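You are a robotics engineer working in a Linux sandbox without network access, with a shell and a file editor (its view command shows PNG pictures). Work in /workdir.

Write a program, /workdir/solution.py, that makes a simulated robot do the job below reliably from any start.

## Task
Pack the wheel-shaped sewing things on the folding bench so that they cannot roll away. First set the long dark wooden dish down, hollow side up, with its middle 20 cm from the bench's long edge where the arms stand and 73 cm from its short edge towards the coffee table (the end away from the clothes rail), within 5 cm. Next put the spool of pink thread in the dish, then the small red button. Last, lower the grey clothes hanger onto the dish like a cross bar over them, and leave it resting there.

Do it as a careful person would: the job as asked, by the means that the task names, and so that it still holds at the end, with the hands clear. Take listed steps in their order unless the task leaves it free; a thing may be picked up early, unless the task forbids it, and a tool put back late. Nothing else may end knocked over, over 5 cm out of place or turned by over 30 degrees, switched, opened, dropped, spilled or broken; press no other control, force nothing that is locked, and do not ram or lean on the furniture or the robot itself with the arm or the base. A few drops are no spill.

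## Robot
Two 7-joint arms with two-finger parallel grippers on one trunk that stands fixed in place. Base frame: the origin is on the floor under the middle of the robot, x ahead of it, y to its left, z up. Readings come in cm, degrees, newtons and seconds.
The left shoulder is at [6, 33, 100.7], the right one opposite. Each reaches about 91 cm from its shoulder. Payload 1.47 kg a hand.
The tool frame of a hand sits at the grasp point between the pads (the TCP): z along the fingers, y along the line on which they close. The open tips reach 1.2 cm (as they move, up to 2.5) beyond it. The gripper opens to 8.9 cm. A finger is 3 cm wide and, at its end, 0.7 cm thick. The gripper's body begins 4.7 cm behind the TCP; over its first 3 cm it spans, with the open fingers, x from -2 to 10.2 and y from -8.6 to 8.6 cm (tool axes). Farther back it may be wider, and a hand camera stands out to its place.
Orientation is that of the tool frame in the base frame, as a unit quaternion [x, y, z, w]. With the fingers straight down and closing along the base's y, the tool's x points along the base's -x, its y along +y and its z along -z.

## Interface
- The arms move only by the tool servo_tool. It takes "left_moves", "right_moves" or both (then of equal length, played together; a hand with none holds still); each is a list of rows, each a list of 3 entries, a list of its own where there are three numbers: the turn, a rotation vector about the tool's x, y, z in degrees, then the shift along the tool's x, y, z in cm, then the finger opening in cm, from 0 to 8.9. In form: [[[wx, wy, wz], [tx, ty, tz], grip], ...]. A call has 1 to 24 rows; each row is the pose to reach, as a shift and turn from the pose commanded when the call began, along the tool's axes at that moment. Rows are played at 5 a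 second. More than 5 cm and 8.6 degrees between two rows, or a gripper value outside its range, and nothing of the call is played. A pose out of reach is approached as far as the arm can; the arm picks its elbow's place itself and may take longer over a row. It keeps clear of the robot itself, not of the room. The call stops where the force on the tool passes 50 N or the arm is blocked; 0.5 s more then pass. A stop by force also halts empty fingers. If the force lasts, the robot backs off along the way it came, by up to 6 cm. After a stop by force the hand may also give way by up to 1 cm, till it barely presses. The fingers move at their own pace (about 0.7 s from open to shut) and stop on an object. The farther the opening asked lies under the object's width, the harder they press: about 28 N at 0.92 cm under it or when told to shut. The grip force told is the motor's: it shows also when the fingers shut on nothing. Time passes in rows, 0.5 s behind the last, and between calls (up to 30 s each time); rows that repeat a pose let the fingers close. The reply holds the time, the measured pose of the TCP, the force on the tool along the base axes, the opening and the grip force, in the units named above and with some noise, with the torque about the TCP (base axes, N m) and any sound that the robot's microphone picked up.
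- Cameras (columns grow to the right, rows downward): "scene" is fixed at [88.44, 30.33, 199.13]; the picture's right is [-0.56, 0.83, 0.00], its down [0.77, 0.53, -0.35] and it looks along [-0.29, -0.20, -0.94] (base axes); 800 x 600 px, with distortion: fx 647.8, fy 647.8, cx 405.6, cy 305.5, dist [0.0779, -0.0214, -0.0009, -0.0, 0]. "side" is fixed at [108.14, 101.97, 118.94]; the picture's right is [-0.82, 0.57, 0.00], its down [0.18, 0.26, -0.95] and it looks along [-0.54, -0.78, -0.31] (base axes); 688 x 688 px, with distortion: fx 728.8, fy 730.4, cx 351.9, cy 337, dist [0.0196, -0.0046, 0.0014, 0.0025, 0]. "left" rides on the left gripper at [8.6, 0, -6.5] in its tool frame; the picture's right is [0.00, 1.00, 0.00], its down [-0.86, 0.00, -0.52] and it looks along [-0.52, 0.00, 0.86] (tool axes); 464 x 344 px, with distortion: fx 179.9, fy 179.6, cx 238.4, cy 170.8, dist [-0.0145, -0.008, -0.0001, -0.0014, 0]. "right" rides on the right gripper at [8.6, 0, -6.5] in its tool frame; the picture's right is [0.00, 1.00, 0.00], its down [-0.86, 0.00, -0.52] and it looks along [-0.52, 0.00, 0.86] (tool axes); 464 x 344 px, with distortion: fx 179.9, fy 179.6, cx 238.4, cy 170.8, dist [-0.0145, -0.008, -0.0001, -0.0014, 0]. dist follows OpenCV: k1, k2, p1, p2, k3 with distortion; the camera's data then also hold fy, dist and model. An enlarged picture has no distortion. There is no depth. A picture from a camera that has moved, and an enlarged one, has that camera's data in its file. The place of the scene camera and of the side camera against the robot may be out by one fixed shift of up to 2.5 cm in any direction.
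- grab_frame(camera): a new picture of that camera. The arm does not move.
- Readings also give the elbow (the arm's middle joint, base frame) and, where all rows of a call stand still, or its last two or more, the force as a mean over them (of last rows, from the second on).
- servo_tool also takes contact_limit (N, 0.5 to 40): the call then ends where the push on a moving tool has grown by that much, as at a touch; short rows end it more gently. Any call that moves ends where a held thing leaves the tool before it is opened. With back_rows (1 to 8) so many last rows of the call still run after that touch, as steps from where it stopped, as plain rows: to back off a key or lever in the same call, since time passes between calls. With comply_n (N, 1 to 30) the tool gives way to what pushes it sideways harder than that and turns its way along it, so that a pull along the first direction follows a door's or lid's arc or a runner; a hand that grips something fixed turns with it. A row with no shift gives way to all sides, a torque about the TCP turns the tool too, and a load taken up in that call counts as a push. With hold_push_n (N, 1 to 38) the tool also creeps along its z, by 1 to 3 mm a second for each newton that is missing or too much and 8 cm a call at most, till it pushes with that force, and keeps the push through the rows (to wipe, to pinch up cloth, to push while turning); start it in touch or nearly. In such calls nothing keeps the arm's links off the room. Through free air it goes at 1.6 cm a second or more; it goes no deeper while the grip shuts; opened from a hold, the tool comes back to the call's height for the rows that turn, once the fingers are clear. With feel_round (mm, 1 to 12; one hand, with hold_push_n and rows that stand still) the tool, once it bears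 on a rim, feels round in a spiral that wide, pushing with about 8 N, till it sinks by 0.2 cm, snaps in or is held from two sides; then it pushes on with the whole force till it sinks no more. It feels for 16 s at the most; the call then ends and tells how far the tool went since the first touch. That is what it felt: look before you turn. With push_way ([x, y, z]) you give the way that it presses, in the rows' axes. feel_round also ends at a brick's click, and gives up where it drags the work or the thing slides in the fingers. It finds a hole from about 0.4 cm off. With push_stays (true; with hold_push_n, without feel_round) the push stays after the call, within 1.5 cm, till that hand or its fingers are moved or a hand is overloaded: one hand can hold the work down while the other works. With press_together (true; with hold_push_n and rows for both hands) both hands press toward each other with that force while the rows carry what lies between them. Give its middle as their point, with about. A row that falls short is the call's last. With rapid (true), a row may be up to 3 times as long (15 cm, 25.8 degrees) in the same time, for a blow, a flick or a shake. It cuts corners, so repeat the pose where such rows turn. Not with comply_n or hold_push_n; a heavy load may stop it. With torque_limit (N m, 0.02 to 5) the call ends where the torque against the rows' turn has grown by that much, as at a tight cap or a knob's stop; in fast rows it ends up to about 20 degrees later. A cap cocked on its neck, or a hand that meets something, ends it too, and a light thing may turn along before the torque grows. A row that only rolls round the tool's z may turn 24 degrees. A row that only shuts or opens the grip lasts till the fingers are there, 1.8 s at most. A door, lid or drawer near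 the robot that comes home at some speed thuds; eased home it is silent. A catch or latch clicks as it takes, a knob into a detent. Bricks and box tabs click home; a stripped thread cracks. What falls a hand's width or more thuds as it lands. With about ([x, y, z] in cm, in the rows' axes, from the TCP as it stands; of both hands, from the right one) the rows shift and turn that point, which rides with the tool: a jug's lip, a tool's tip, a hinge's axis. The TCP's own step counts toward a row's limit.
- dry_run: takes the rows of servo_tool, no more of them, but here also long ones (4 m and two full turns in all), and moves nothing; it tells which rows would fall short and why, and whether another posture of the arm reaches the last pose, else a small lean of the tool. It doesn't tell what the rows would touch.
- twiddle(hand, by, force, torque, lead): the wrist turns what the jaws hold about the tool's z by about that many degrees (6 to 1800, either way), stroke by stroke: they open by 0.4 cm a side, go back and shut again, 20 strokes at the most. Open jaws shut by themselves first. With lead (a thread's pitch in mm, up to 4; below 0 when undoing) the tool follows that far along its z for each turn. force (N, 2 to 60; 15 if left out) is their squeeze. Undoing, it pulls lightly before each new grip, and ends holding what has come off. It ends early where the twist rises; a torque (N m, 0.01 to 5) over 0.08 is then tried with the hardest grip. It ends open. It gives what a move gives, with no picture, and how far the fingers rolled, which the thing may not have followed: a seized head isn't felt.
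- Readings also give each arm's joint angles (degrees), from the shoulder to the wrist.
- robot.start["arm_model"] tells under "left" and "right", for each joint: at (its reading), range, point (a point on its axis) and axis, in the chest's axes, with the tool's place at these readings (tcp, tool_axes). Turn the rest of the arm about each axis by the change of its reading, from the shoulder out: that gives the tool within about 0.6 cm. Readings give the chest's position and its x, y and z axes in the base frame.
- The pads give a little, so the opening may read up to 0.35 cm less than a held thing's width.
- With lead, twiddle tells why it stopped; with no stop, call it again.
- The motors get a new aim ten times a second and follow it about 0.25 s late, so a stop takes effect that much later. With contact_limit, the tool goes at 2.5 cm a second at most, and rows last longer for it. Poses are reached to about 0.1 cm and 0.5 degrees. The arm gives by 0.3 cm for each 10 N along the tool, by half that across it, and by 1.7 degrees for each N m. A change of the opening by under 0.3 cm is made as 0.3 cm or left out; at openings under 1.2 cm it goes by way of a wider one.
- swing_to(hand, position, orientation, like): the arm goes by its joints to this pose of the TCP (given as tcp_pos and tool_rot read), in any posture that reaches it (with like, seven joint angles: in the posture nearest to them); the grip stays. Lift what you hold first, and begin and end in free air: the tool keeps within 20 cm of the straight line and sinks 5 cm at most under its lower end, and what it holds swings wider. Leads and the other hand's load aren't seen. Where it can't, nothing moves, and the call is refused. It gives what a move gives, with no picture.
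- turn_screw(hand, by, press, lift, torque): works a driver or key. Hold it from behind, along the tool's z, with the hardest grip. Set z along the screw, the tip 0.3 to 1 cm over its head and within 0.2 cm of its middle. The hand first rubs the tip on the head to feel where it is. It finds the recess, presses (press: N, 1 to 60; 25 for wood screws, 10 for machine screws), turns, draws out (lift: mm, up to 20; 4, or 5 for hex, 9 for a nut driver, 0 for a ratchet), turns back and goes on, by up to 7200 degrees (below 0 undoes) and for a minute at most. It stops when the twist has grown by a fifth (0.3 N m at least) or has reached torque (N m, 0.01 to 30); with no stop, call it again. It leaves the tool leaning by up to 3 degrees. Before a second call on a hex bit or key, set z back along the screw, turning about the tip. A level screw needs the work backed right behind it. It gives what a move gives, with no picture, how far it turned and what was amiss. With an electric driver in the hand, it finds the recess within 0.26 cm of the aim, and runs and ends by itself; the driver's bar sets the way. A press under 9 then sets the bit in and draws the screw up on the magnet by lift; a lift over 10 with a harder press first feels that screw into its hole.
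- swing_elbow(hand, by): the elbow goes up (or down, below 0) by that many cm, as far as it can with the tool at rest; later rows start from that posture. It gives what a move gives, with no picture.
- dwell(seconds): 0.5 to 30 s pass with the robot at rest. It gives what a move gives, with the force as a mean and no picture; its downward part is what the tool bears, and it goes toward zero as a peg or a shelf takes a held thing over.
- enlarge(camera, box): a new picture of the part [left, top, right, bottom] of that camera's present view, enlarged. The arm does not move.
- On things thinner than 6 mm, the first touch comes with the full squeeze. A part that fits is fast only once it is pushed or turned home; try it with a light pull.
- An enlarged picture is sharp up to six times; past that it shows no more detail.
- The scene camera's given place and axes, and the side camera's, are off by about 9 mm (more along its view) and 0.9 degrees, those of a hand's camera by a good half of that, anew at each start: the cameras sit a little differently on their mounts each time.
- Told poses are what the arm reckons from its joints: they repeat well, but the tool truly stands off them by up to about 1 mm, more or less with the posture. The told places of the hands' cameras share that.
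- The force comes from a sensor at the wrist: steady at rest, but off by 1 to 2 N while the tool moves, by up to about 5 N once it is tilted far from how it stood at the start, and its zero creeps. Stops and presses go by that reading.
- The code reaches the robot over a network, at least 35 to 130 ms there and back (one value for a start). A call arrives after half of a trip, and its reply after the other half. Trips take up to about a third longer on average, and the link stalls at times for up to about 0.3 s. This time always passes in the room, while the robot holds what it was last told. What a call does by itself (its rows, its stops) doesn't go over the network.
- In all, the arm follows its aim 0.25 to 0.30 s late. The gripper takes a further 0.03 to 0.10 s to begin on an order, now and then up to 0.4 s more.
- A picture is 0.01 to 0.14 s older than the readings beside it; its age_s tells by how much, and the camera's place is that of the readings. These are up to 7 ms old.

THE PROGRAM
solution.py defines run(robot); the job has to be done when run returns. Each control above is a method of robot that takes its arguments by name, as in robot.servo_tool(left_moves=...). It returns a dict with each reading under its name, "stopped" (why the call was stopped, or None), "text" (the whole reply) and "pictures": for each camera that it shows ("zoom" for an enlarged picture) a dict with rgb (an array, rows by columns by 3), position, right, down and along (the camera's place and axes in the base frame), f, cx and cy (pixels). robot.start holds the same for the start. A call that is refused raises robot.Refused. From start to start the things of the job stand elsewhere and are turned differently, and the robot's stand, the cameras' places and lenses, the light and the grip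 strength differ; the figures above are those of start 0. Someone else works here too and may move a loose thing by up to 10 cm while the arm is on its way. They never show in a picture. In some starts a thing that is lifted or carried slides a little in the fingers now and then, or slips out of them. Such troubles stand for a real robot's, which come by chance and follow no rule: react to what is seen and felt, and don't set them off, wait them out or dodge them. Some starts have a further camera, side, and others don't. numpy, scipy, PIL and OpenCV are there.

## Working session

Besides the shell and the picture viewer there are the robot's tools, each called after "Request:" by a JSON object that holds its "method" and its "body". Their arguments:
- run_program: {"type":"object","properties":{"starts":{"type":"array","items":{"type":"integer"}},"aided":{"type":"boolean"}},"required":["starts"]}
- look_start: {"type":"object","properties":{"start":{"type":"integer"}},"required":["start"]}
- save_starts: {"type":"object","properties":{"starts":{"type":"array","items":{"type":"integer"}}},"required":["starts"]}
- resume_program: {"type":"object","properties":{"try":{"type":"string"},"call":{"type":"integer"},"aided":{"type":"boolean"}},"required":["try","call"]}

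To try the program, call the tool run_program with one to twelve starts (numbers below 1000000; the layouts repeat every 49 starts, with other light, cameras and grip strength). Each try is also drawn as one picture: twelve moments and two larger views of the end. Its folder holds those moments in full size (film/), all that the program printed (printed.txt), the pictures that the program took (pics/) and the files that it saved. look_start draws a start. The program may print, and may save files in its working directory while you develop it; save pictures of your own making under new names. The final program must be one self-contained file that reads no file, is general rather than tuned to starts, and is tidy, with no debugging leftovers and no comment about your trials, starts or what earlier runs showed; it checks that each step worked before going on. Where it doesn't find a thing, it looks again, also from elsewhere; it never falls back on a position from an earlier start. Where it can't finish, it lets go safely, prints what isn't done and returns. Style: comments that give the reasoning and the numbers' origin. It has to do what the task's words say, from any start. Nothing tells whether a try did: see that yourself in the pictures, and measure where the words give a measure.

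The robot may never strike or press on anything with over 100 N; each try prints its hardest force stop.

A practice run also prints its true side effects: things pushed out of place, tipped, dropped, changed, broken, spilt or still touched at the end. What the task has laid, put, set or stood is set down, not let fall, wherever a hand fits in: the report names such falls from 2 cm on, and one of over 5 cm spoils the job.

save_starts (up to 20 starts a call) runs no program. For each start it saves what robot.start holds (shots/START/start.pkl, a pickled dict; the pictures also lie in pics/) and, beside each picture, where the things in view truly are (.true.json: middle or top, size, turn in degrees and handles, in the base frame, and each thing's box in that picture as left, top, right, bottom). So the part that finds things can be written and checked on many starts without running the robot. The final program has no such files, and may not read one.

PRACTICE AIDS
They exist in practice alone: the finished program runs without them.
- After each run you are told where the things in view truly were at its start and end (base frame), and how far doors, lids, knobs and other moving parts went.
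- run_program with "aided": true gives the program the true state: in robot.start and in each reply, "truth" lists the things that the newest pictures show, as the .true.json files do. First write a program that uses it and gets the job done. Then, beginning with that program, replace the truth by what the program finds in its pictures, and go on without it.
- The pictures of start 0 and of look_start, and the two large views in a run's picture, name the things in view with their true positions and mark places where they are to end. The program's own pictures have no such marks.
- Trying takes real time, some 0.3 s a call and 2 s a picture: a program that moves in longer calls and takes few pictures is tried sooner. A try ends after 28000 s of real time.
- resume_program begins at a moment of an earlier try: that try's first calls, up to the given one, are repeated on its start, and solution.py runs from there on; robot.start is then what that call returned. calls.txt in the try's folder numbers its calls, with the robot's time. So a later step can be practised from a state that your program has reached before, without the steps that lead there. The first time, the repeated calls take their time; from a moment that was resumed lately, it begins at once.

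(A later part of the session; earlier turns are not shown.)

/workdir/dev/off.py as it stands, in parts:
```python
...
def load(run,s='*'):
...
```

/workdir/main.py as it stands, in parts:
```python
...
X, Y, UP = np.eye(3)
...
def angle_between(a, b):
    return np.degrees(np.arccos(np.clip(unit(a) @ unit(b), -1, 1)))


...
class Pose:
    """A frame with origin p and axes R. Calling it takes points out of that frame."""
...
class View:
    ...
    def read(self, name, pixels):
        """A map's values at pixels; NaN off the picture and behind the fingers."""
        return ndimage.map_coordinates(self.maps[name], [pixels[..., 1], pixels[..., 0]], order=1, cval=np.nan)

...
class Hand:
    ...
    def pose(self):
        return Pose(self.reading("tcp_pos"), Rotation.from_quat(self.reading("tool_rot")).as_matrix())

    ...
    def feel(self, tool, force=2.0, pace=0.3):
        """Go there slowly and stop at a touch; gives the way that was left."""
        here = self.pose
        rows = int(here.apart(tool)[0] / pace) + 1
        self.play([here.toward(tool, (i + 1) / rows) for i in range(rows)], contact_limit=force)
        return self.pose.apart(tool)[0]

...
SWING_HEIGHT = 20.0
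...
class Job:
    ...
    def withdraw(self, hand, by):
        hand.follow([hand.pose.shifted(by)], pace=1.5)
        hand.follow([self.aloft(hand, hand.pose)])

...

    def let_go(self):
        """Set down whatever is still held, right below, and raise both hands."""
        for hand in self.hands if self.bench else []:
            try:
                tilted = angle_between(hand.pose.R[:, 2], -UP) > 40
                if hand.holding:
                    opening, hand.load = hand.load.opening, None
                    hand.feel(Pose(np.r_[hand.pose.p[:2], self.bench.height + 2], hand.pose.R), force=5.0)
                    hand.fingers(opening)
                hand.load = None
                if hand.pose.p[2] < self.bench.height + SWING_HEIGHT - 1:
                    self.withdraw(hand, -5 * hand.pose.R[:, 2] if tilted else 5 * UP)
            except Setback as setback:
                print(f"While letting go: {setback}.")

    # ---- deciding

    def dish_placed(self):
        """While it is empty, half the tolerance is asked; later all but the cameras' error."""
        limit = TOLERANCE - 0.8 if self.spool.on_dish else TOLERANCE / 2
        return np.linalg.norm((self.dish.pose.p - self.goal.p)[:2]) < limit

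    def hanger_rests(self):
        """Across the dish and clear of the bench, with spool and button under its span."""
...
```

Request:
{"method": "run_program", "body": {"starts": [69,72,73,74,75,76,77,78,79,80,81,82], "aided": true}}

```text
start 69: the program ran to its end; ended at 278 s after 149 calls; force stops 0; side effects: none; picture: runs/021_start69/film.png
truly, at the start (base frame, cm): wooden dish middle [69.4, 25.7, 80.6], turned -86.0 degrees; front of the bench top [65.0, 0.0, 76.0], turned -90.0 degrees; thread spool middle [74.4, -10.3, 78.1], turned 137.0 degrees; button middle [60.9, -1.8, 76.2], turned 115.0 degrees; clothes hanger middle [59.2, -40.0, 76.4], turned -90.0 degrees
truly, at the end (base frame, cm): wooden dish middle [72.0, 7.9, 80.6], turned -92.0 degrees; front of the bench top [65.0, 0.0, 76.0], turned -90.0 degrees; thread spool middle [72.4, 7.9, 80.2], turned 105.0 degrees; button middle [72.9, 4.0, 78.6], turned 166.0 degrees; clothes hanger middle [71.9, 10.5, 81.2], turned 176.0 degrees
s D S [the thing has left the fingers] S B H => Done

start 72: the program ran to its end; ended at 217 s after 114 calls; force stops 0; side effects: none; picture: runs/021_start72/film.png
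truly, at the start (base frame, cm): wooden dish middle [69.8, 54.3, 80.6], turned 88.0 degrees; front of the bench top [65.0, 0.0, 76.0], turned -90.0 degrees; thread spool middle [57.0, -3.5, 78.1], turned -146.0 degrees; button middle [58.0, 23.0, 76.2], turned -90.0 degrees; clothes hanger middle [59.2, -40.0, 76.4], turned -90.0 degrees
truly, at the end (base frame, cm): wooden dish middle [72.3, 7.8, 80.6], turned 89.0 degrees; front of the bench top [65.0, 0.0, 76.0], turned -90.0 degrees; thread spool middle [72.4, 7.8, 80.3], turned -131.0 degrees; button middle [72.9, 3.3, 78.7], turned -104.0 degrees; clothes hanger middle [72.3, 10.7, 81.2], turned 179.0 degrees
D S B H => Done

start 73: the program ran to its end; ended at 374 s after 194 calls; force stops 0; side effects: none; picture: runs/021_start73/film.png
truly, at the start (base frame, cm): wooden dish middle [68.9, 20.4, 80.6], turned 114.0 degrees; front of the bench top [70.0, -5.0, 76.0], turned -90.0 degrees; thread spool middle [59.7, -11.3, 78.1], turned 174.0 degrees; button middle [76.6, -9.9, 76.2], turned -166.0 degrees; clothes hanger middle [64.2, -45.0, 76.4], turned -90.0 degrees
truly, at the end (base frame, cm): wooden dish middle [76.8, 2.4, 80.6], turned 90.0 degrees; front of the bench top [70.0, -5.0, 76.0], turned -90.0 degrees; thread spool middle [76.8, 2.4, 80.3], turned -170.0 degrees; button middle [76.8, -0.3, 78.5], turned -93.0 degrees; clothes hanger middle [76.8, 5.1, 81.2], turned -180.0 degrees
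b [the fingers did not close on the button] d b D [the thing has left the fingers] [the left hand did not get there (stopped in row 1 (left hand): the hel] D S B H => Done

start 74: the program ran to its end; ended at 236 s after 125 calls; force stops 0; side effects: none; picture: runs/021_start74/film.png
truly, at the start (base frame, cm): wooden dish middle [69.1, 40.7, 80.6], turned -81.0 degrees; front of the bench top [65.0, 0.0, 76.0], turned -90.0 degrees; thread spool middle [55.0, -10.3, 78.1], turned -35.0 degrees; button middle [61.0, 2.5, 76.2], turned 122.0 degrees; clothes hanger middle [59.2, -40.0, 76.4], turned -90.0 degrees
truly, at the end (base frame, cm): wooden dish middle [72.1, 7.3, 80.6], turned -89.0 degrees; front of the bench top [65.0, 0.0, 76.0], turned -90.0 degrees; thread spool middle [72.1, 7.2, 80.3], turned -19.0 degrees; button middle [72.1, 4.5, 78.5], turned -139.0 degrees; clothes hanger middle [72.0, 10.0, 81.2], turned -179.0 degrees
D S [the spool has been moved] S B H => Done

start 75: the program ran to its end; ended at 365 s after 185 calls; force stops 0; side effects: none; picture: runs/021_start75/film.png
truly, at the start (base frame, cm): wooden dish middle [60.3, 29.5, 80.6], turned -92.0 degrees; front of the bench top [65.0, 5.0, 76.0], turned -90.0 degrees; thread spool middle [66.5, -5.5, 78.1], turned -31.0 degrees; button middle [73.1, -5.9, 76.2], turned 152.0 degrees; clothes hanger middle [59.2, -35.0, 76.4], turned -90.0 degrees
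truly, at the end (base frame, cm): wooden dish middle [72.6, 12.5, 80.6], turned -89.0 degrees; front of the bench top [65.0, 5.0, 76.0], turned -90.0 degrees; thread spool middle [72.9, 12.4, 80.3], turned -10.0 degrees; button middle [73.2, 8.2, 78.7], turned -139.0 degrees; clothes hanger middle [72.6, 15.7, 81.2], turned -179.0 degrees
s [the spool has been moved] s b [the thing has left the fingers] b D S B H => Done

start 76: the program ran to its end; ended at 266 s after 134 calls; force stops 0; side effects: none; picture: runs/021_start76/film.png
truly, at the start (base frame, cm): wooden dish middle [75.8, 28.8, 80.6], turned -89.0 degrees; front of the bench top [70.0, 0.0, 76.0], turned -90.0 degrees; thread spool middle [74.6, -2.3, 78.1], turned -105.0 degrees; button middle [65.9, 2.9, 76.2], turned 170.0 degrees; clothes hanger middle [64.2, -40.0, 76.4], turned -90.0 degrees
truly, at the end (base frame, cm): wooden dish middle [76.9, 6.8, 80.6], turned -86.0 degrees; front of the bench top [70.0, 0.0, 76.0], turned -90.0 degrees; thread spool middle [76.9, 6.6, 80.3], turned -101.0 degrees; button middle [77.3, 3.9, 78.5], turned -129.0 degrees; clothes hanger middle [76.7, 9.9, 81.2], turned -176.0 degrees
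s D [swing_to was refused: it found no way there; nothing moved] S B H => Done

start 77: the program ran to its end; ended at 258 s after 133 calls; force stops 0; side effects: none; picture: runs/021_start77/film.png
truly, at the start (base frame, cm): wooden dish middle [66.8, 37.9, 80.6], turned 98.0 degrees; front of the bench top [60.0, 5.0, 76.0], turned -90.0 degrees; thread spool middle [63.2, 8.9, 78.1], turned 159.0 degrees; button middle [53.0, 30.4, 76.2], turned -90.0 degrees; clothes hanger middle [54.2, -35.0, 76.4], turned -90.0 degrees
truly, at the end (base frame, cm): wooden dish middle [67.5, 11.5, 80.6], turned 94.0 degrees; front of the bench top [60.0, 5.0, 76.0], turned -90.0 degrees; thread spool middle [67.6, 11.4, 80.3], turned 157.0 degrees; button middle [68.6, 8.7, 78.5], turned -54.0 degrees; clothes hanger middle [67.3, 14.3, 81.2], turned -176.0 degrees; guest towel middle [83.5, -40.8, 76.8], its own corners [[79.7, -22.8, 76.5], [75.8, -51.7, 76.3], [87.1, -58.4, 76.3], [91.3, -29.8, 77.7]], 41% lying open
s D S B H => Done

start 78: the program ran to its end; ended at 309 s after 166 calls; force stops 0; side effects: none; picture: runs/021_start78/film.png
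truly, at the start (base frame, cm): wooden dish middle [65.0, 43.6, 80.6], turned 91.0 degrees; front of the bench top [70.0, 0.0, 76.0], turned -90.0 degrees; thread spool middle [80.8, 3.5, 78.1], turned 115.0 degrees; button middle [72.5, 7.7, 76.2], turned -31.0 degrees; clothes hanger middle [64.2, -40.0, 76.4], turned -90.0 degrees
truly, at the end (base frame, cm): wooden dish middle [77.4, 7.2, 80.6], turned 94.0 degrees; front of the bench top [70.0, 0.0, 76.0], turned -90.0 degrees; thread spool middle [77.4, 7.1, 80.3], turned 100.0 degrees; button middle [78.5, 4.6, 78.5], turned 13.0 degrees; clothes hanger middle [77.1, 10.2, 81.2], turned -177.0 degrees
s b D S [the spool has been moved] S B H => Done

start 79: the program ran to its end; ended at 253 s after 134 calls; force stops 0; side effects: none; picture: runs/021_start79/film.png
truly, at the start (base frame, cm): wooden dish middle [71.8, 30.3, 80.6], turned -96.0 degrees; front of the bench top [65.0, -5.0, 76.0], turned -90.0 degrees; thread spool middle [55.2, -6.2, 78.1], turned -86.0 degrees; button middle [65.3, -2.8, 76.2], turned -146.0 degrees; clothes hanger middle [59.2, -45.0, 76.4], turned -90.0 degrees
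truly, at the end (base frame, cm): wooden dish middle [72.4, 2.2, 80.6], turned -91.0 degrees; front of the bench top [65.0, -5.0, 76.0], turned -90.0 degrees; thread spool middle [72.4, 2.1, 80.3], turned -72.0 degrees; button middle [72.2, -0.7, 78.5], turned -139.0 degrees; clothes hanger middle [72.5, 4.9, 81.2], turned 179.0 degrees
b D S B H => Done

start 80: the program ran to its end; ended at 210 s after 113 calls; force stops 0; side effects: none; picture: runs/021_start80/film.png
truly, at the start (base frame, cm): wooden dish middle [62.8, 20.3, 80.6], turned -96.0 degrees; front of the bench top [65.0, 0.0, 76.0], turned -90.0 degrees; thread spool middle [60.3, -5.0, 78.1], turned 87.0 degrees; button middle [56.2, -7.0, 76.2], turned -41.0 degrees; clothes hanger middle [59.2, -40.0, 76.4], turned -90.0 degrees
truly, at the end (base frame, cm): wooden dish middle [72.4, 7.9, 80.6], turned -91.0 degrees; front of the bench top [65.0, 0.0, 76.0], turned -90.0 degrees; thread spool middle [72.5, 7.7, 80.3], turned 41.0 degrees; button middle [72.7, 5.1, 78.5], turned -46.0 degrees; clothes hanger middle [72.3, 10.5, 81.2], turned 178.0 degrees
D S B H => Done

start 81: the program ran to its end; ended at 300 s after 154 calls; force stops 0; side effects: none; picture: runs/021_start81/film.png
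truly, at the start (base frame, cm): wooden dish middle [70.5, 43.5, 80.6], turned -72.0 degrees; front of the bench top [70.0, 0.0, 76.0], turned -90.0 degrees; thread spool middle [78.1, -1.9, 78.1], turned -6.0 degrees; button middle [65.2, 4.9, 76.2], turned 65.0 degrees; clothes hanger middle [64.2, -40.0, 76.4], turned -90.0 degrees
truly, at the end (base frame, cm): wooden dish middle [76.9, 6.8, 80.6], turned -88.0 degrees; front of the bench top [70.0, 0.0, 76.0], turned -90.0 degrees; thread spool middle [76.9, 6.7, 80.3], turned 11.0 degrees; button middle [78.0, 4.2, 78.5], turned 117.0 degrees; clothes hanger middle [76.8, 9.7, 81.2], turned -178.0 degrees
s b D S B H => Done

start 82: the program ran to its end; ended at 294 s after 154 calls; force stops 0; side effects: none; picture: runs/021_start82/film.png
truly, at the start (base frame, cm): wooden dish middle [75.9, 32.1, 80.6], turned -95.0 degrees; front of the bench top [70.0, -5.0, 76.0], turned -90.0 degrees; thread spool middle [74.4, -6.4, 78.1], turned 29.0 degrees; button middle [76.6, -1.7, 76.2], turned -46.0 degrees; clothes hanger middle [64.2, -45.0, 76.4], turned -90.0 degrees
truly, at the end (base frame, cm): wooden dish middle [77.2, 2.6, 80.6], turned -90.0 degrees; front of the bench top [70.0, -5.0, 76.0], turned -90.0 degrees; thread spool middle [77.2, 2.7, 80.3], turned 12.0 degrees; button middle [78.1, -1.2, 78.6], turned 41.0 degrees; clothes hanger middle [77.1, 5.4, 81.2], turned 179.0 degrees
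s b D S B H => Done
```

```bash
cd /workdir && grep -n "Looking again\|While letting" runs/021_start73/log.txt runs/021_start76/log.txt | cut -c1-250; grep -n -B14 -A12 "thing has left" runs/021_start73/log.txt | grep -v -E 'pic (left|right)' | cut -c1-260; echo ======; grep -n -B10 -A10 "swing_to was refused" runs/021_start76/log.txt | cut -c1-240
```

```text
runs/021_start73/log.txt:51:Looking again: the fingers did not close on the button.
runs/021_start73/log.txt:150:Looking again: the thing has left the fingers.
runs/021_start73/log.txt:152:While letting go: the left hand did not get there (stopped in row 1 (left hand): the held thing left the tool; the commanded pose is now the measured one).
runs/021_start76/log.txt:92:Looking again: swing_to was refused: it found no way there; nothing moved.
136-    snap 102 met 0.91 shift [0.1, 0.16]
137-  CHECK dish [74.91, 32.37, 76.08] yaw 88.7 | err [0.11, -0.13] z 80.6 yaw 89.0 tilt 0
138-   #84 t162.5 swing left [65.01, 32.63, 96.11] yaw 89 tilt 60 F[-0.2, 0.5, 0.1] w8.88 q[-3, 11, 2, 141, -3, -32, 91] 
139-   #85 t165.2 servo left [64.92, 32.6, 82.34] yaw 89 tilt 60 F[-0.2, 0.5, 0.3] w2.68 q[0, 37, 0, 136, -2, -53, 90] 
140-   #86 t167.8 swing right [54.48, 0.28, 110.68] yaw 0 tilt 22 F[0.0, -0.3, -0.2] w8.88 q[38, 8, 2, 91, -16, 65, 44] 
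142-   #88 t169.9 swing right [54.51, -38.2, 110.68] yaw 0 tilt 22 F[0.0, 0.0, -0.1] w8.88 q[-6, -15, -1, 117, 3, 57, -9] 
143-    snap 102 met 0.98 shift [0.16, 0.43]
144-  CHECK dish [74.77, 32.31, 76.08] yaw 89.1 | err [-0.03, -0.19] z 80.6 yaw 89.0 tilt 0
145-   #89 t171.4 servo left [65.04, 32.66, 82.36] yaw 89 tilt 60 F[-0.3, 0.4, 0.4] w2.68 q[0, 37, 0, 136, -2, -52, 90] 
146-   #90 t175.5 servo left [69.24, 32.5, 79.92] yaw 89 tilt 60 F[-0.3, 0.5, 0.3] w2.68 q[0, 44, 0, 125, -1, -49, 90] 
147-      ~~ wooden dish [74.8, 32.5, 80.6] yaw 89.0 tilt 0 -> [75.0, 32.5, 80.8] yaw 89.0 tilt 2
148-   #91 t176.7 servo left [69.24, 32.52, 79.95] yaw 89 tilt 60 F[-0.5, 0.8, 0.9] w1.04 q[0, 44, 0, 125, -1, -50, 90] 
149-   #92 t179.8 servo left [69.3, 32.47, 83.45] yaw 89 tilt 73 F[-0.3, 0.4, 0.1] w0.0 q[-1, 48, 1, 124, -2, -65, 90] held [0.53, -0.07, 9.02] tilt 0 stopped in row 10 (left hand): the held thing left the tool; the commanded pose is now the
150:Looking again: the thing has left the fingers.
151-   #93 t180.4 servo left [69.04, 32.46, 83.51] yaw 89 tilt 73 F[-0.2, 0.5, 0.2] w0.0 q[-1, 48, 1, 125, -1, -65, 90] stopped in row 1 (left hand): the held thing left the tool; the commanded pose is now the 
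152-While letting go: the left hand did not get there (stopped in row 1 (left hand): the held thing left the tool; the commanded pose is now the measured one).
153-   #94 t182.1 servo left [69.05, 32.43, 83.55] yaw 89 tilt 73 F[-0.1, 0.5, 0.2] w8.88 q[-1, 48, 1, 125, -1, -65, 90] 
154-   #95 t185.3 swing left [54.31, 37.98, 110.72] yaw -0 tilt 22 F[-0.3, 0.3, 0.1] w8.88 q[-6, -16, -1, 118, 3, 56, -8] 
157-   #98 t187.4 swing right [54.49, -0.04, 110.77] yaw 0 tilt 22 F[-0.2, -0.8, 0.5] w8.88 q[38, 8, 1, 91, -15, 65, 44] 
159-   #100 t190.2 swing right [54.55, -37.94, 110.7] yaw -0 tilt 22 F[0.0, -0.5, -0.3] w8.88 q[-6, -15, 0, 117, 3, 56, -8] 
160-    snap 102 met 0.85 shift [0.88, 0.18]
161-    snap 108 met 1.00 shift [0.24, 0.25]
162-FOUND (1.3s)
======
82-   #49 t98.2 servo left [70.32, 29.18, 80.29] yaw 91 tilt 61 F[1.9, -0.3, 2.4] w0.92 q[4, 45, 3, 122, 10, -49, 85] 
83-   #50 t100.9 servo left [70.16, 29.31, 83.33] yaw 91 tilt 72 F[0.2, 0.7, -3.2] w0.89 q[4, 48, 3, 122, 9, -63, 86] held [-0.32, 3.09, 5.34] tilt 2 
84-   #51 t104.6 servo left [71.37, 7.09, 83.96] yaw 90 tilt 73 F[0.3, 0.4, -3.7] w0.89 q[29, 58, 8, 98, 41, -58, 67] held [-0.36, 3.11, 5.36] tilt 1 
85-   #52 t107.3 servo left [71.37, 7.3, 83.91] yaw 90 tilt 61 F[0.9, 0.4, -3.3] w0.89 q[30, 51, 8, 97, 56, -42, 54] held [-0.39, 3.14, 5.38] tilt 12 
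86-   #53 t110.6 servo left [71.36, 7.09, 80.42] yaw 89 tilt 61 F[0.1, -0.1, -0.5] w0.89 q[29, 56, 9, 96, 51, -44, 59] held [-0.22, 3.44, 5.0] tilt 6 
87-      ~~ wooden dish [77.4, 6.8, 81.0] yaw -86.0 tilt 6 -> [76.9, 6.8, 80.6] yaw -86.0 tilt 0
88-   #54 t111.8 servo left [71.35, 7.12, 80.33] yaw 89 tilt 61 F[0.4, 0.7, -0.2] w2.73 q[29, 56, 9, 96, 51, -44, 59] 
89-   #55 t113.9 servo left [66.93, 7.17, 82.8] yaw 89 tilt 61 F[0.7, 0.3, -0.3] w2.73 q[29, 48, 12, 108, 52, -48, 61] 
90-   #56 t116.2 servo left [66.98, 7.13, 96.15] yaw 90 tilt 61 F[0.7, 0.5, -0.3] w2.73 q[32, 31, 10, 105, 75, -39, 37] 
91-   #57 t117.9 servo left [66.95, 7.15, 96.02] yaw 90 tilt 61 F[0.8, 0.5, -0.3] w8.88 q[32, 31, 10, 105, 75, -39, 37] 
92:Looking again: swing_to was refused: it found no way there; nothing moved.
93-   #58 t120.8 swing left [54.37, 37.92, 110.78] yaw -0 tilt 22 F[0.2, 0.2, 0.0] w8.88 q[-6, -15, -1, 117, 3, 56, -8] 
94-   #59 pic left
95-   #60 pic right
96-   #61 t123.8 swing right [54.55, -0.03, 110.75] yaw -0 tilt 22 F[0.6, -0.8, 0.6] w8.88 q[37, 8, 2, 91, -15, 65, 44] 
97-   #62 pic right
98-   #63 t126.7 swing right [54.55, -37.91, 110.71] yaw 0 tilt 22 F[0.5, -0.8, 0.5] w8.88 q[-6, -15, 0, 117, 3, 56, -8] 
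99-    snap 102 met 0.85 shift [0.32, 1.87]
100-    snap 108 met 1.00 shift [0.25, 0.22]
101-FOUND (1.5s)
102-  dish [76.81, 6.56, 76.07] yaw 94.1 | err [-0.09, -0.24] z 80.6 yaw -86.0 tilt 0
```

```bash
cd /workdir && sed -n 28,125p runs/021_start73/log.txt | grep -v -E 'pic (left|right)|tilt 22 |snap' | cut -c1-200
```

```text
FOUND (1.0s)
  dish [69.0, 20.28, 76.08] yaw 113.7 | err [0.1, -0.12] z 80.6 yaw 114.0 tilt 0
  spool [59.78, -11.33, 78.23] yaw 0.0 sc 2.02 | err [0.08, -0.03] z 78.1 yaw 174.0 tilt 0
  button [76.63, -9.87, 76.28] yaw 0.0 sc 1.47 | err [0.03, 0.03] z 76.2 yaw -166.0 tilt 0
  hanger [64.52, -45.04, 76.43] yaw 90.2 tilt 0.0 raised False | err [0.32, -0.04] z 76.4 yaw -90.0 tilt 90
PLAN (1.1s) button right cost 36 from [76.93, -9.79, 78.76] yaw 15 tilt 10 to [66.3, -8.92, 78.76] yaw 15 tilt 10 on False
   #20 t42.0 swing right [73.16, -10.93, 96.1] yaw 15 tilt 10 F[0.1, 0.0, 0.1] w8.88 q[18, 43, 0, 59, -1, 68, 4] 
   #21 t44.9 servo right [76.92, -9.82, 84.75] yaw 15 tilt 10 F[0.0, -0.1, -0.2] w3.72 q[18, 59, 0, 49, -1, 62, 4] 
  CHECK button [76.69, -9.95, 76.28] yaw 0.0 sc 0.72 | err [0.09, -0.05] z 76.2 yaw -166.0 tilt 0
   #23 t46.4 servo right [76.96, -9.88, 84.77] yaw 15 tilt 10 F[0.0, -0.1, 0.1] w3.72 q[18, 60, 1, 48, -1, 62, 3] 
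      ~~ button [76.6, -9.9, 76.2] yaw -166.0 tilt 0 -> [76.0, 0.1, 76.2] yaw -168.0 tilt 0
   #24 t51.7 servo right [77.01, -9.86, 78.67] yaw 15 tilt 10 F[-0.3, -0.5, 0.5] w3.72 q[18, 64, 0, 51, -1, 55, 4] stopped in row 23 (right hand): the force on the tool changed by as much as was asked
   #25 t53.1 servo right [77.01, -9.86, 78.67] yaw 15 tilt 10 F[-0.2, -0.1, 0.1] w3.72 q[18, 64, 0, 51, -1, 55, 4] 
   #26 t54.4 servo right [77.01, -9.84, 78.74] yaw 15 tilt 10 F[-0.2, 0.5, 1.5] w1.2 q[18, 64, 0, 51, -1, 55, 4] 
   #27 t55.6 servo right [77.01, -9.84, 78.73] yaw 15 tilt 10 F[0.0, -0.1, 0.2] w3.72 q[18, 64, 0, 51, -1, 55, 4] 
   #28 t57.9 servo right [76.96, -9.86, 84.75] yaw 15 tilt 10 F[-0.3, 0.0, -0.2] w3.72 q[18, 60, 0, 48, -1, 62, 4] 
   #29 t60.1 servo right [73.14, -11.06, 96.02] yaw 15 tilt 10 F[-0.1, -0.3, -0.2] w3.72 q[18, 43, 1, 59, -1, 68, 4] 
Looking again: the fingers did not close on the button.
   #30 t62.0 servo right [73.15, -11.08, 96.03] yaw 15 tilt 10 F[0.0, -0.2, 0.1] w8.88 q[18, 43, 1, 59, -1, 68, 4] 
FOUND (1.1s)
  dish [68.98, 20.28, 76.08] yaw 113.7 | err [0.08, -0.12] z 80.6 yaw 114.0 tilt 0
  spool [59.78, -11.37, 78.23] yaw 0.0 sc 2.02 | err [0.08, -0.07] z 78.1 yaw 174.0 tilt 0
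  button [76.01, 0.18, 76.28] yaw 0.0 sc 1.00 | err [0.01, 0.08] z 76.2 yaw -168.0 tilt 0
  hanger [64.49, -45.04, 76.43] yaw 90.2 tilt 0.0 raised False | err [0.29, -0.04] z 76.4 yaw -90.0 tilt 90
PLAN (0.4s) dish left cost 26 from [63.85, 18.03, 79.88] yaw -66 tilt 60 to [68.87, 32.36, 79.88] yaw -90 tilt 60 on False
   #37 t71.9 swing left [62.84, 20.37, 99.55] yaw 0 tilt 25 F[0.0, 0.3, -0.2] w8.88 q[14, 5, 0, 115, -11, 36, 22] 
  CHECK dish [69.09, 20.22, 76.08] yaw 113.6 | err [0.19, -0.18] z 80.6 yaw 114.0 tilt 0
   #39 t76.0 swing left [59.96, 16.27, 96.07] yaw -66 tilt 60 F[-0.1, 0.2, -0.1] w8.88 q[41, 27, 2, 110, 95, -54, -140] 
   #40 t78.7 servo left [59.97, 16.21, 82.37] yaw -67 tilt 60 F[-0.2, 0.2, 0.0] w2.68 q[42, 45, 0, 115, 79, -54, -114] 
  CHECK dish [69.01, 20.18, 76.08] yaw 114.0 | err [0.11, -0.22] z 80.6 yaw 114.0 tilt 0
   #44 t84.5 servo left [59.99, 16.29, 82.37] yaw -66 tilt 60 F[0.0, 0.4, 0.1] w2.68 q[42, 45, 0, 114, 79, -54, -114] 
   #45 t88.7 servo left [63.99, 18.01, 79.89] yaw -66 tilt 60 F[0.0, 0.4, 0.1] w2.68 q[40, 51, -2, 108, 76, -50, -114] 
      ~~ wooden dish [68.9, 20.4, 80.6] yaw 114.0 tilt 0 -> [69.1, 20.5, 80.8] yaw 113.0 tilt 2
   #46 t90.1 servo left [64.0, 17.99, 79.94] yaw -66 tilt 60 F[-0.1, 1.3, 1.3] w1.08 q[40, 51, -2, 108, 75, -50, -113] 
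   #47 t92.8 servo left [64.01, 17.93, 83.45] yaw -67 tilt 72 F[-0.1, 0.5, -2.8] w1.0 q[43, 53, -6, 109, 70, -61, -106] held [-0.15, -3.06, 5.48] tilt 1 
   #48 t95.6 servo left [68.9, 32.42, 83.33] yaw -89 tilt 73 F[-0.2, 0.3, -2.9] w1.0 q[16, 50, -18, 125, 1, -66, -76] held [-0.2, -3.11, 5.54] tilt 1 
   #49 t98.3 servo left [68.93, 32.3, 83.5] yaw -90 tilt 60 F[-0.1, 0.3, -2.9] w1.0 q[16, 39, -18, 128, -5, -47, -75] held [-0.15, -3.08, 5.58] tilt 13 
   #50 t101.3 servo left [68.83, 32.34, 80.02] yaw -90 tilt 61 F[-1.9, 0.6, 2.0] w0.96 q[16, 46, -18, 126, -4, -52, -75] held [-0.1, -3.63, 4.93] tilt 2 
   #51 t103.0 servo left [68.83, 32.33, 80.02] yaw -89 tilt 61 F[-0.1, 0.5, 0.2] w2.72 q[16, 46, -18, 126, -4, -52, -75] 
   #52 t105.1 servo left [64.56, 32.3, 82.41] yaw -89 tilt 60 F[0.0, 0.1, 0.1] w2.72 q[18, 38, -19, 137, -3, -54, -76] 
   #53 t107.3 servo left [64.55, 32.33, 96.02] yaw -89 tilt 60 F[-0.2, 0.3, 0.0] w2.72 q[22, 12, -23, 142, -4, -33, -82] 
   #54 t108.8 servo left [64.6, 32.33, 96.06] yaw -89 tilt 60 F[-0.3, 0.3, 0.2] w8.88 q[22, 12, -23, 142, -4, -33, -82] 
FOUND (1.1s)
  dish [74.82, 32.42, 76.08] yaw 88.9 | err [0.02, -0.08] z 80.6 yaw 89.0 tilt 0
  spool [59.8, -11.34, 78.23] yaw 0.0 sc 2.03 | err [0.1, -0.04] z 78.1 yaw 174.0 tilt 0
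  button [76.07, 0.1, 76.28] yaw 0.0 sc 1.52 | err [0.07, -0.0] z 76.2 yaw -168.0 tilt 0
  hanger [64.5, -45.03, 76.43] yaw 90.2 tilt 0.0 raised False | err [0.3, -0.03] z 76.4 yaw -90.0 tilt 90
PLAN (2.0s) button right cost 62 from [76.23, 0.2, 78.9] yaw 30 tilt 20 to [66.17, -4.9, 78.9] yaw 31 tilt 20 on False
   #61 t122.1 swing right [74.44, -0.51, 96.01] yaw 30 tilt 20 F[-0.4, -0.4, 0.0] w8.88 q[24, 47, 2, 56, 1, 57, -6] 
   #62 t125.4 servo right [76.28, 0.02, 84.96] yaw 30 tilt 20 F[0.0, 0.0, 0.1] w3.68 q[24, 58, 2, 56, 1, 47, -6] 
  CHECK button [76.1, 0.12, 76.28] yaw 0.0 sc 0.71 | err [0.1, 0.02] z 76.2 yaw -168.0 tilt 0
   #64 t127.0 servo right [76.21, 0.15, 84.87] yaw 30 tilt 20 F[-0.1, -0.3, 0.0] w3.68 q[24, 58, 2, 55, 0, 47, -6] 
   #65 t132.2 servo right [76.26, 0.25, 78.81] yaw 30 tilt 20 F[0.1, -0.1, 0.5] w3.68 q[24, 63, 2, 56, 0, 41, -5] stopped in row 23 (right hand): the force on the tool changed by as much as was asked;
   #66 t133.7 servo right [76.26, 0.25, 78.82] yaw 30 tilt 20 F[0.0, -0.1, 0.2] w3.68 q[24, 63, 2, 56, 0, 41, -5] 
   #67 t134.9 servo right [76.27, 0.29, 78.89] yaw 30 tilt 20 F[0.1, -0.1, 1.6] w2.2 q[24, 63, 2, 56, 0, 41, -5] 
   #68 t136.4 servo right [76.26, 0.29, 79.68] yaw 30 tilt 20 F[-0.1, 0.0, -0.4] w2.2 q[24, 62, 2, 56, 0, 42, -5] held [-1.22, 0.04, 2.41] tilt 0 
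   #69 t139.0 servo right [66.22, -4.83, 79.7] yaw 30 tilt 20 F[0.0, -0.2, 0.0] w2.2 q[22, 38, 3, 100, 1, 22, -7] held [-1.27, -0.01, 2.41] tilt 0 
   #70 t140.4 servo right [66.21, -4.83, 79.68] yaw 30 tilt 20 F[0.0, -0.1, -0.3] w2.2 q[22, 38, 3, 100, 1, 22, -7] held [-1.25, -0.01, 2.39] tilt 0 
   #71 t142.3 servo right [66.16, -4.82, 78.89] yaw 30 tilt 20 F[0.4, -0.4, 0.8] w2.2 q[22, 39, 3, 100, 1, 21, -7] held [-1.22, 0.02, 2.42] tilt 0 stopped in row 6 (right hand): the force on the tool 
   #72 t143.6 servo right [66.16, -4.82, 78.89] yaw 30 tilt 20 F[0.2, -0.4, 0.2] w3.16 q[22, 39, 3, 100, 1, 21, -7] 
   #73 t145.8 servo right [66.14, -4.84, 84.88] yaw 30 tilt 20 F[0.1, 0.1, -0.2] w3.16 q[22, 32, 3, 100, 1, 28, -6] 
   #74 t147.9 servo right [66.21, -4.92, 96.14] yaw 30 tilt 20 F[0.1, -0.2, -0.1] w3.16 q[22, 24, 3, 93, 1, 43, -6] 
   #75 t149.3 servo right [66.19, -4.91, 96.1] yaw 30 tilt 20 F[-0.2, -0.2, 0.0] w8.88 q[22, 24, 4, 92, 1, 43, -6] 
```

```bash
cd /workdir && python3 - <<'E'
p='src/e_job.py'; s=open(p).read()
old=s[s.index("    def let_go(self):"):s.index("    # ---- deciding")]
new='''    def let_go(self):
        """Set down whatever is still held, right below, and raise both hands.

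        Each hand has two goes, for a thing that is just leaving the fingers stops a move.
        """
        for hand in 2 * self.hands if self.bench else []:
            try:
                if hand.holding:
                    opening, hand.load = hand.load.opening, None
                    hand.feel(Pose(np.r_[hand.pose.p[:2], self.bench.height + 2], hand.pose.R), force=5.0)
                    hand.fingers(opening)
                hand.load = None
                if hand.pose.p[2] < self.bench.height + SWING_HEIGHT - 1:
                    fingers = hand.pose.R[:, 2]
                    self.withdraw(hand, -5 * fingers if angle_between(fingers, -UP) > 40 else 5 * UP)
            except Setback as setback:
                print(f"While letting go: {setback}.")

'''
s=s.replace(old,new)
open(p,'w').write(s)
E
awk 'length>120{print FILENAME":"FNR": "length}' src/*.py; python3 -m pyflakes main.py 2>&1 | head; python3 -m pycodestyle --max-line-length=120 main.py 2>&1 | head; cat dev/hooks.py
```

```text
src/c_things.py:130: 127
src/d_hand.py:111: 123
src/e_job.py:236: 124
src/e_job.py:418: 127
python3.13: No module named pyflakes
python3.13: No module named pycodestyle


# ===== development hooks =====
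import pickle as _pk, time as _tm, traceback as _tb
_LOG=[]; _BRIEF=[]
def _f(p): return np.round(p,2).tolist()
def _truth(job,name):
    return next((t for t in _J[2] if name in t['name']),None)
def _desc(job,t):
    if t.pose is None: return t.name+' None'
    p=t.pose((0,10.75,0)) if t.name=='hanger' else t.pose.p
    s=f"{t.name} {_f(p)} yaw {heading(t.pose.R[:,0 if not getattr(t,'lying',0) else 2]):.1f}"
    if t.name=='hanger': s+=f' tilt {angle_between(t.pose.R[:,2],UP):.1f} raised {t.raised}'
    if t.on_dish: s+=' ON'
    if getattr(t,'lying',0): s+=' LYING'
    if hasattr(t,'score'): s+=f' sc {t.score:.2f}'
    tr=_truth(job,t.name)
    if tr: s+=f" | err {_f(p[:2]-tr['centre'][:2])} z {tr['centre'][2]} yaw {tr['yaw']} tilt {tr['tilt']}"
    return s
def _wrap(cls,name,after):
    old=getattr(cls,name)
    def new(self,*a,**k):
        t=_tm.process_time(); r=old(self,*a,**k); after(self,r,_tm.process_time()-t,*a,**k); return r
    setattr(cls,name,new)
_N=[0]; _SEEN={}
def _call(self,r,dt,control,**k):
    _N[0]+=1
    for t in r.get('truth',[]):
        if 'centre' in t and t['name'] in ('wooden dish','thread spool','button','clothes hanger'):
            o=_SEEN.get(t['name']); j=_J[0]
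            held=_J[1] is not None and _J[1].name in t['name'] and any(h.load for h in j.hands)
            if o and not held and (np.linalg.norm(np.subtract(o['centre'],t['centre']))>0.25 or abs(o['tilt']-t['tilt'])>3): print(f"      ~~ {t['name']} {o['centre']} yaw {o['yaw']} tilt {o['tilt']} -> {t['centre']} yaw {t['yaw']} tilt {t['tilt']}")
            _SEEN[t['name']]=t
    if control=='grab_frame':
        c=k['camera']; P=r['pictures'][c]
        _LOG.append(dict(n=_N[0],side=c,jpg=cv2.imencode('.png',P['rgb'])[1],pic={a:b for a,b in P.items() if a!='rgb'},p=self.readings[c+'_tcp_pos'],q=self.readings[c+'_tool_rot'],w=self.readings[c+'_grip_width'],truth=r.get('truth')))
        if 'truth' in r: _J[2]=r['truth']
        print(f'   #{_N[0]} pic {c}'); return
    if 'truth' in r: _J[2]=r['truth']
    h=k.get('hand') or ('left' if 'left_moves' in k else 'right'); L=self.readings
    R=Rotation.from_quat(L[h+'_tool_rot']).as_matrix()
    ex=''
    job=_J[0]; hd=job.left if h=='left' else job.right
    if hd.load and 'truth' in r and _J[1]:
        tr=_truth(job,_J[1].name)
        if tr: ex=f" held {_f(hd.pose.inverse()(tr['centre']))} tilt {tr['tilt']}"
    print(f"   #{_N[0]} t{L['time_s']} {control[:5]} {h} {L[h+'_tcp_pos']} yaw {heading(R[:,0]):.0f} tilt {angle_between(R[:,2],-UP):.0f} F{L[h+'_contact_force']} w{L[h+'_grip_width']} q{[round(a) for a in L[h+'_joint angles']]}{ex} {(r['stopped'] or '')[:90]}")
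_J=[None,None,[]]
_wrap(Link,'call',_call)
_wrap(Job,'find_all',lambda s,r,dt,*a:print(f'FOUND ({dt:.1f}s)\n  '+'\n  '.join(_desc(s,t) for t in s.things)))
_wrap(Job,'survey',lambda s,r,dt:print(f'BENCH ({dt:.1f}s)',_f(s.bench.frame.p),round(heading(s.bench.frame.R[:,0]),2),'goal',_f(s.goal.p),[(_f(h.mount.p),_f(rotation_vector(h.mount.R))) for h in s.hands]))
_wrap(Job,'touch_bench',lambda s,r,dt:print('TOUCH',round(r,2),'stereo',s.bench.height))
def _nm(s,r,dt):
    t,p=r; _J[1]=t; on=p and (p.on_dish or (t is s.dish and p.target.apart(s.goal)[0]<1))
    if p: a=p.source@p.grip.tool; b=p.target@p.grip.tool; print(f'PLAN ({dt:.1f}s) {t.name} {p.hand.side} cost {p.cost:.0f} from {_f(a.p)} yaw {heading(a.R[:,0]):.0f} tilt {angle_between(a.R[:,2],-UP):.0f} to {_f(b.p)} yaw {heading(b.R[:,0]):.0f} tilt {angle_between(b.R[:,2],-UP):.0f} on {on}')
    _BRIEF.append(t.name[0].upper() if on else t.name[0])
_wrap(Job,'next_move',_nm)
_wrap(Job,'check',lambda s,r,dt,t,*a:print('  CHECK',_desc(s,t)))
_oa=Job.aim
def _aim(s,t,h,tg):
    g=h.load; r=_oa(s,t,h,tg); print('  AIM shift',_f(r.p-tg.p),'grip change',_f(h.load.tool.apart(g.tool))); return r
Job.aim=_aim
_osnap=snap
def snap(views,pose,shape,*a,**k):
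    r=_osnap(views,pose,shape,*a,**k); print(f'    snap {len(shape.points)} met {r[1]:.2f} shift {_f(r[0].apart(pose))}'); return r
_oi=Job.__init__
def _init(s,robot): _oi(s,robot); _J[0]=s
Job.__init__=_init
_os=Setback.__init__
def _si(s,m): _os(s,m); _BRIEF.append('['+m[:70]+']')
Setback.__init__=_si
_run=run
def run(robot):
    import sys,io,contextlib
    buf=io.StringIO()
    try:
        with contextlib.redirect_stdout(buf): _run(robot)
    except Exception: buf.write(_tb.format_exc()); raise
    finally:
        open('log.txt','w').write(buf.getvalue())
        _pk.dump((dict(robot.start),_LOG),open('views.pkl','wb'))
        print(' '.join(_BRIEF),'=>',buf.getvalue().strip().split('\n')[-1].split(':')[0][:200])
```

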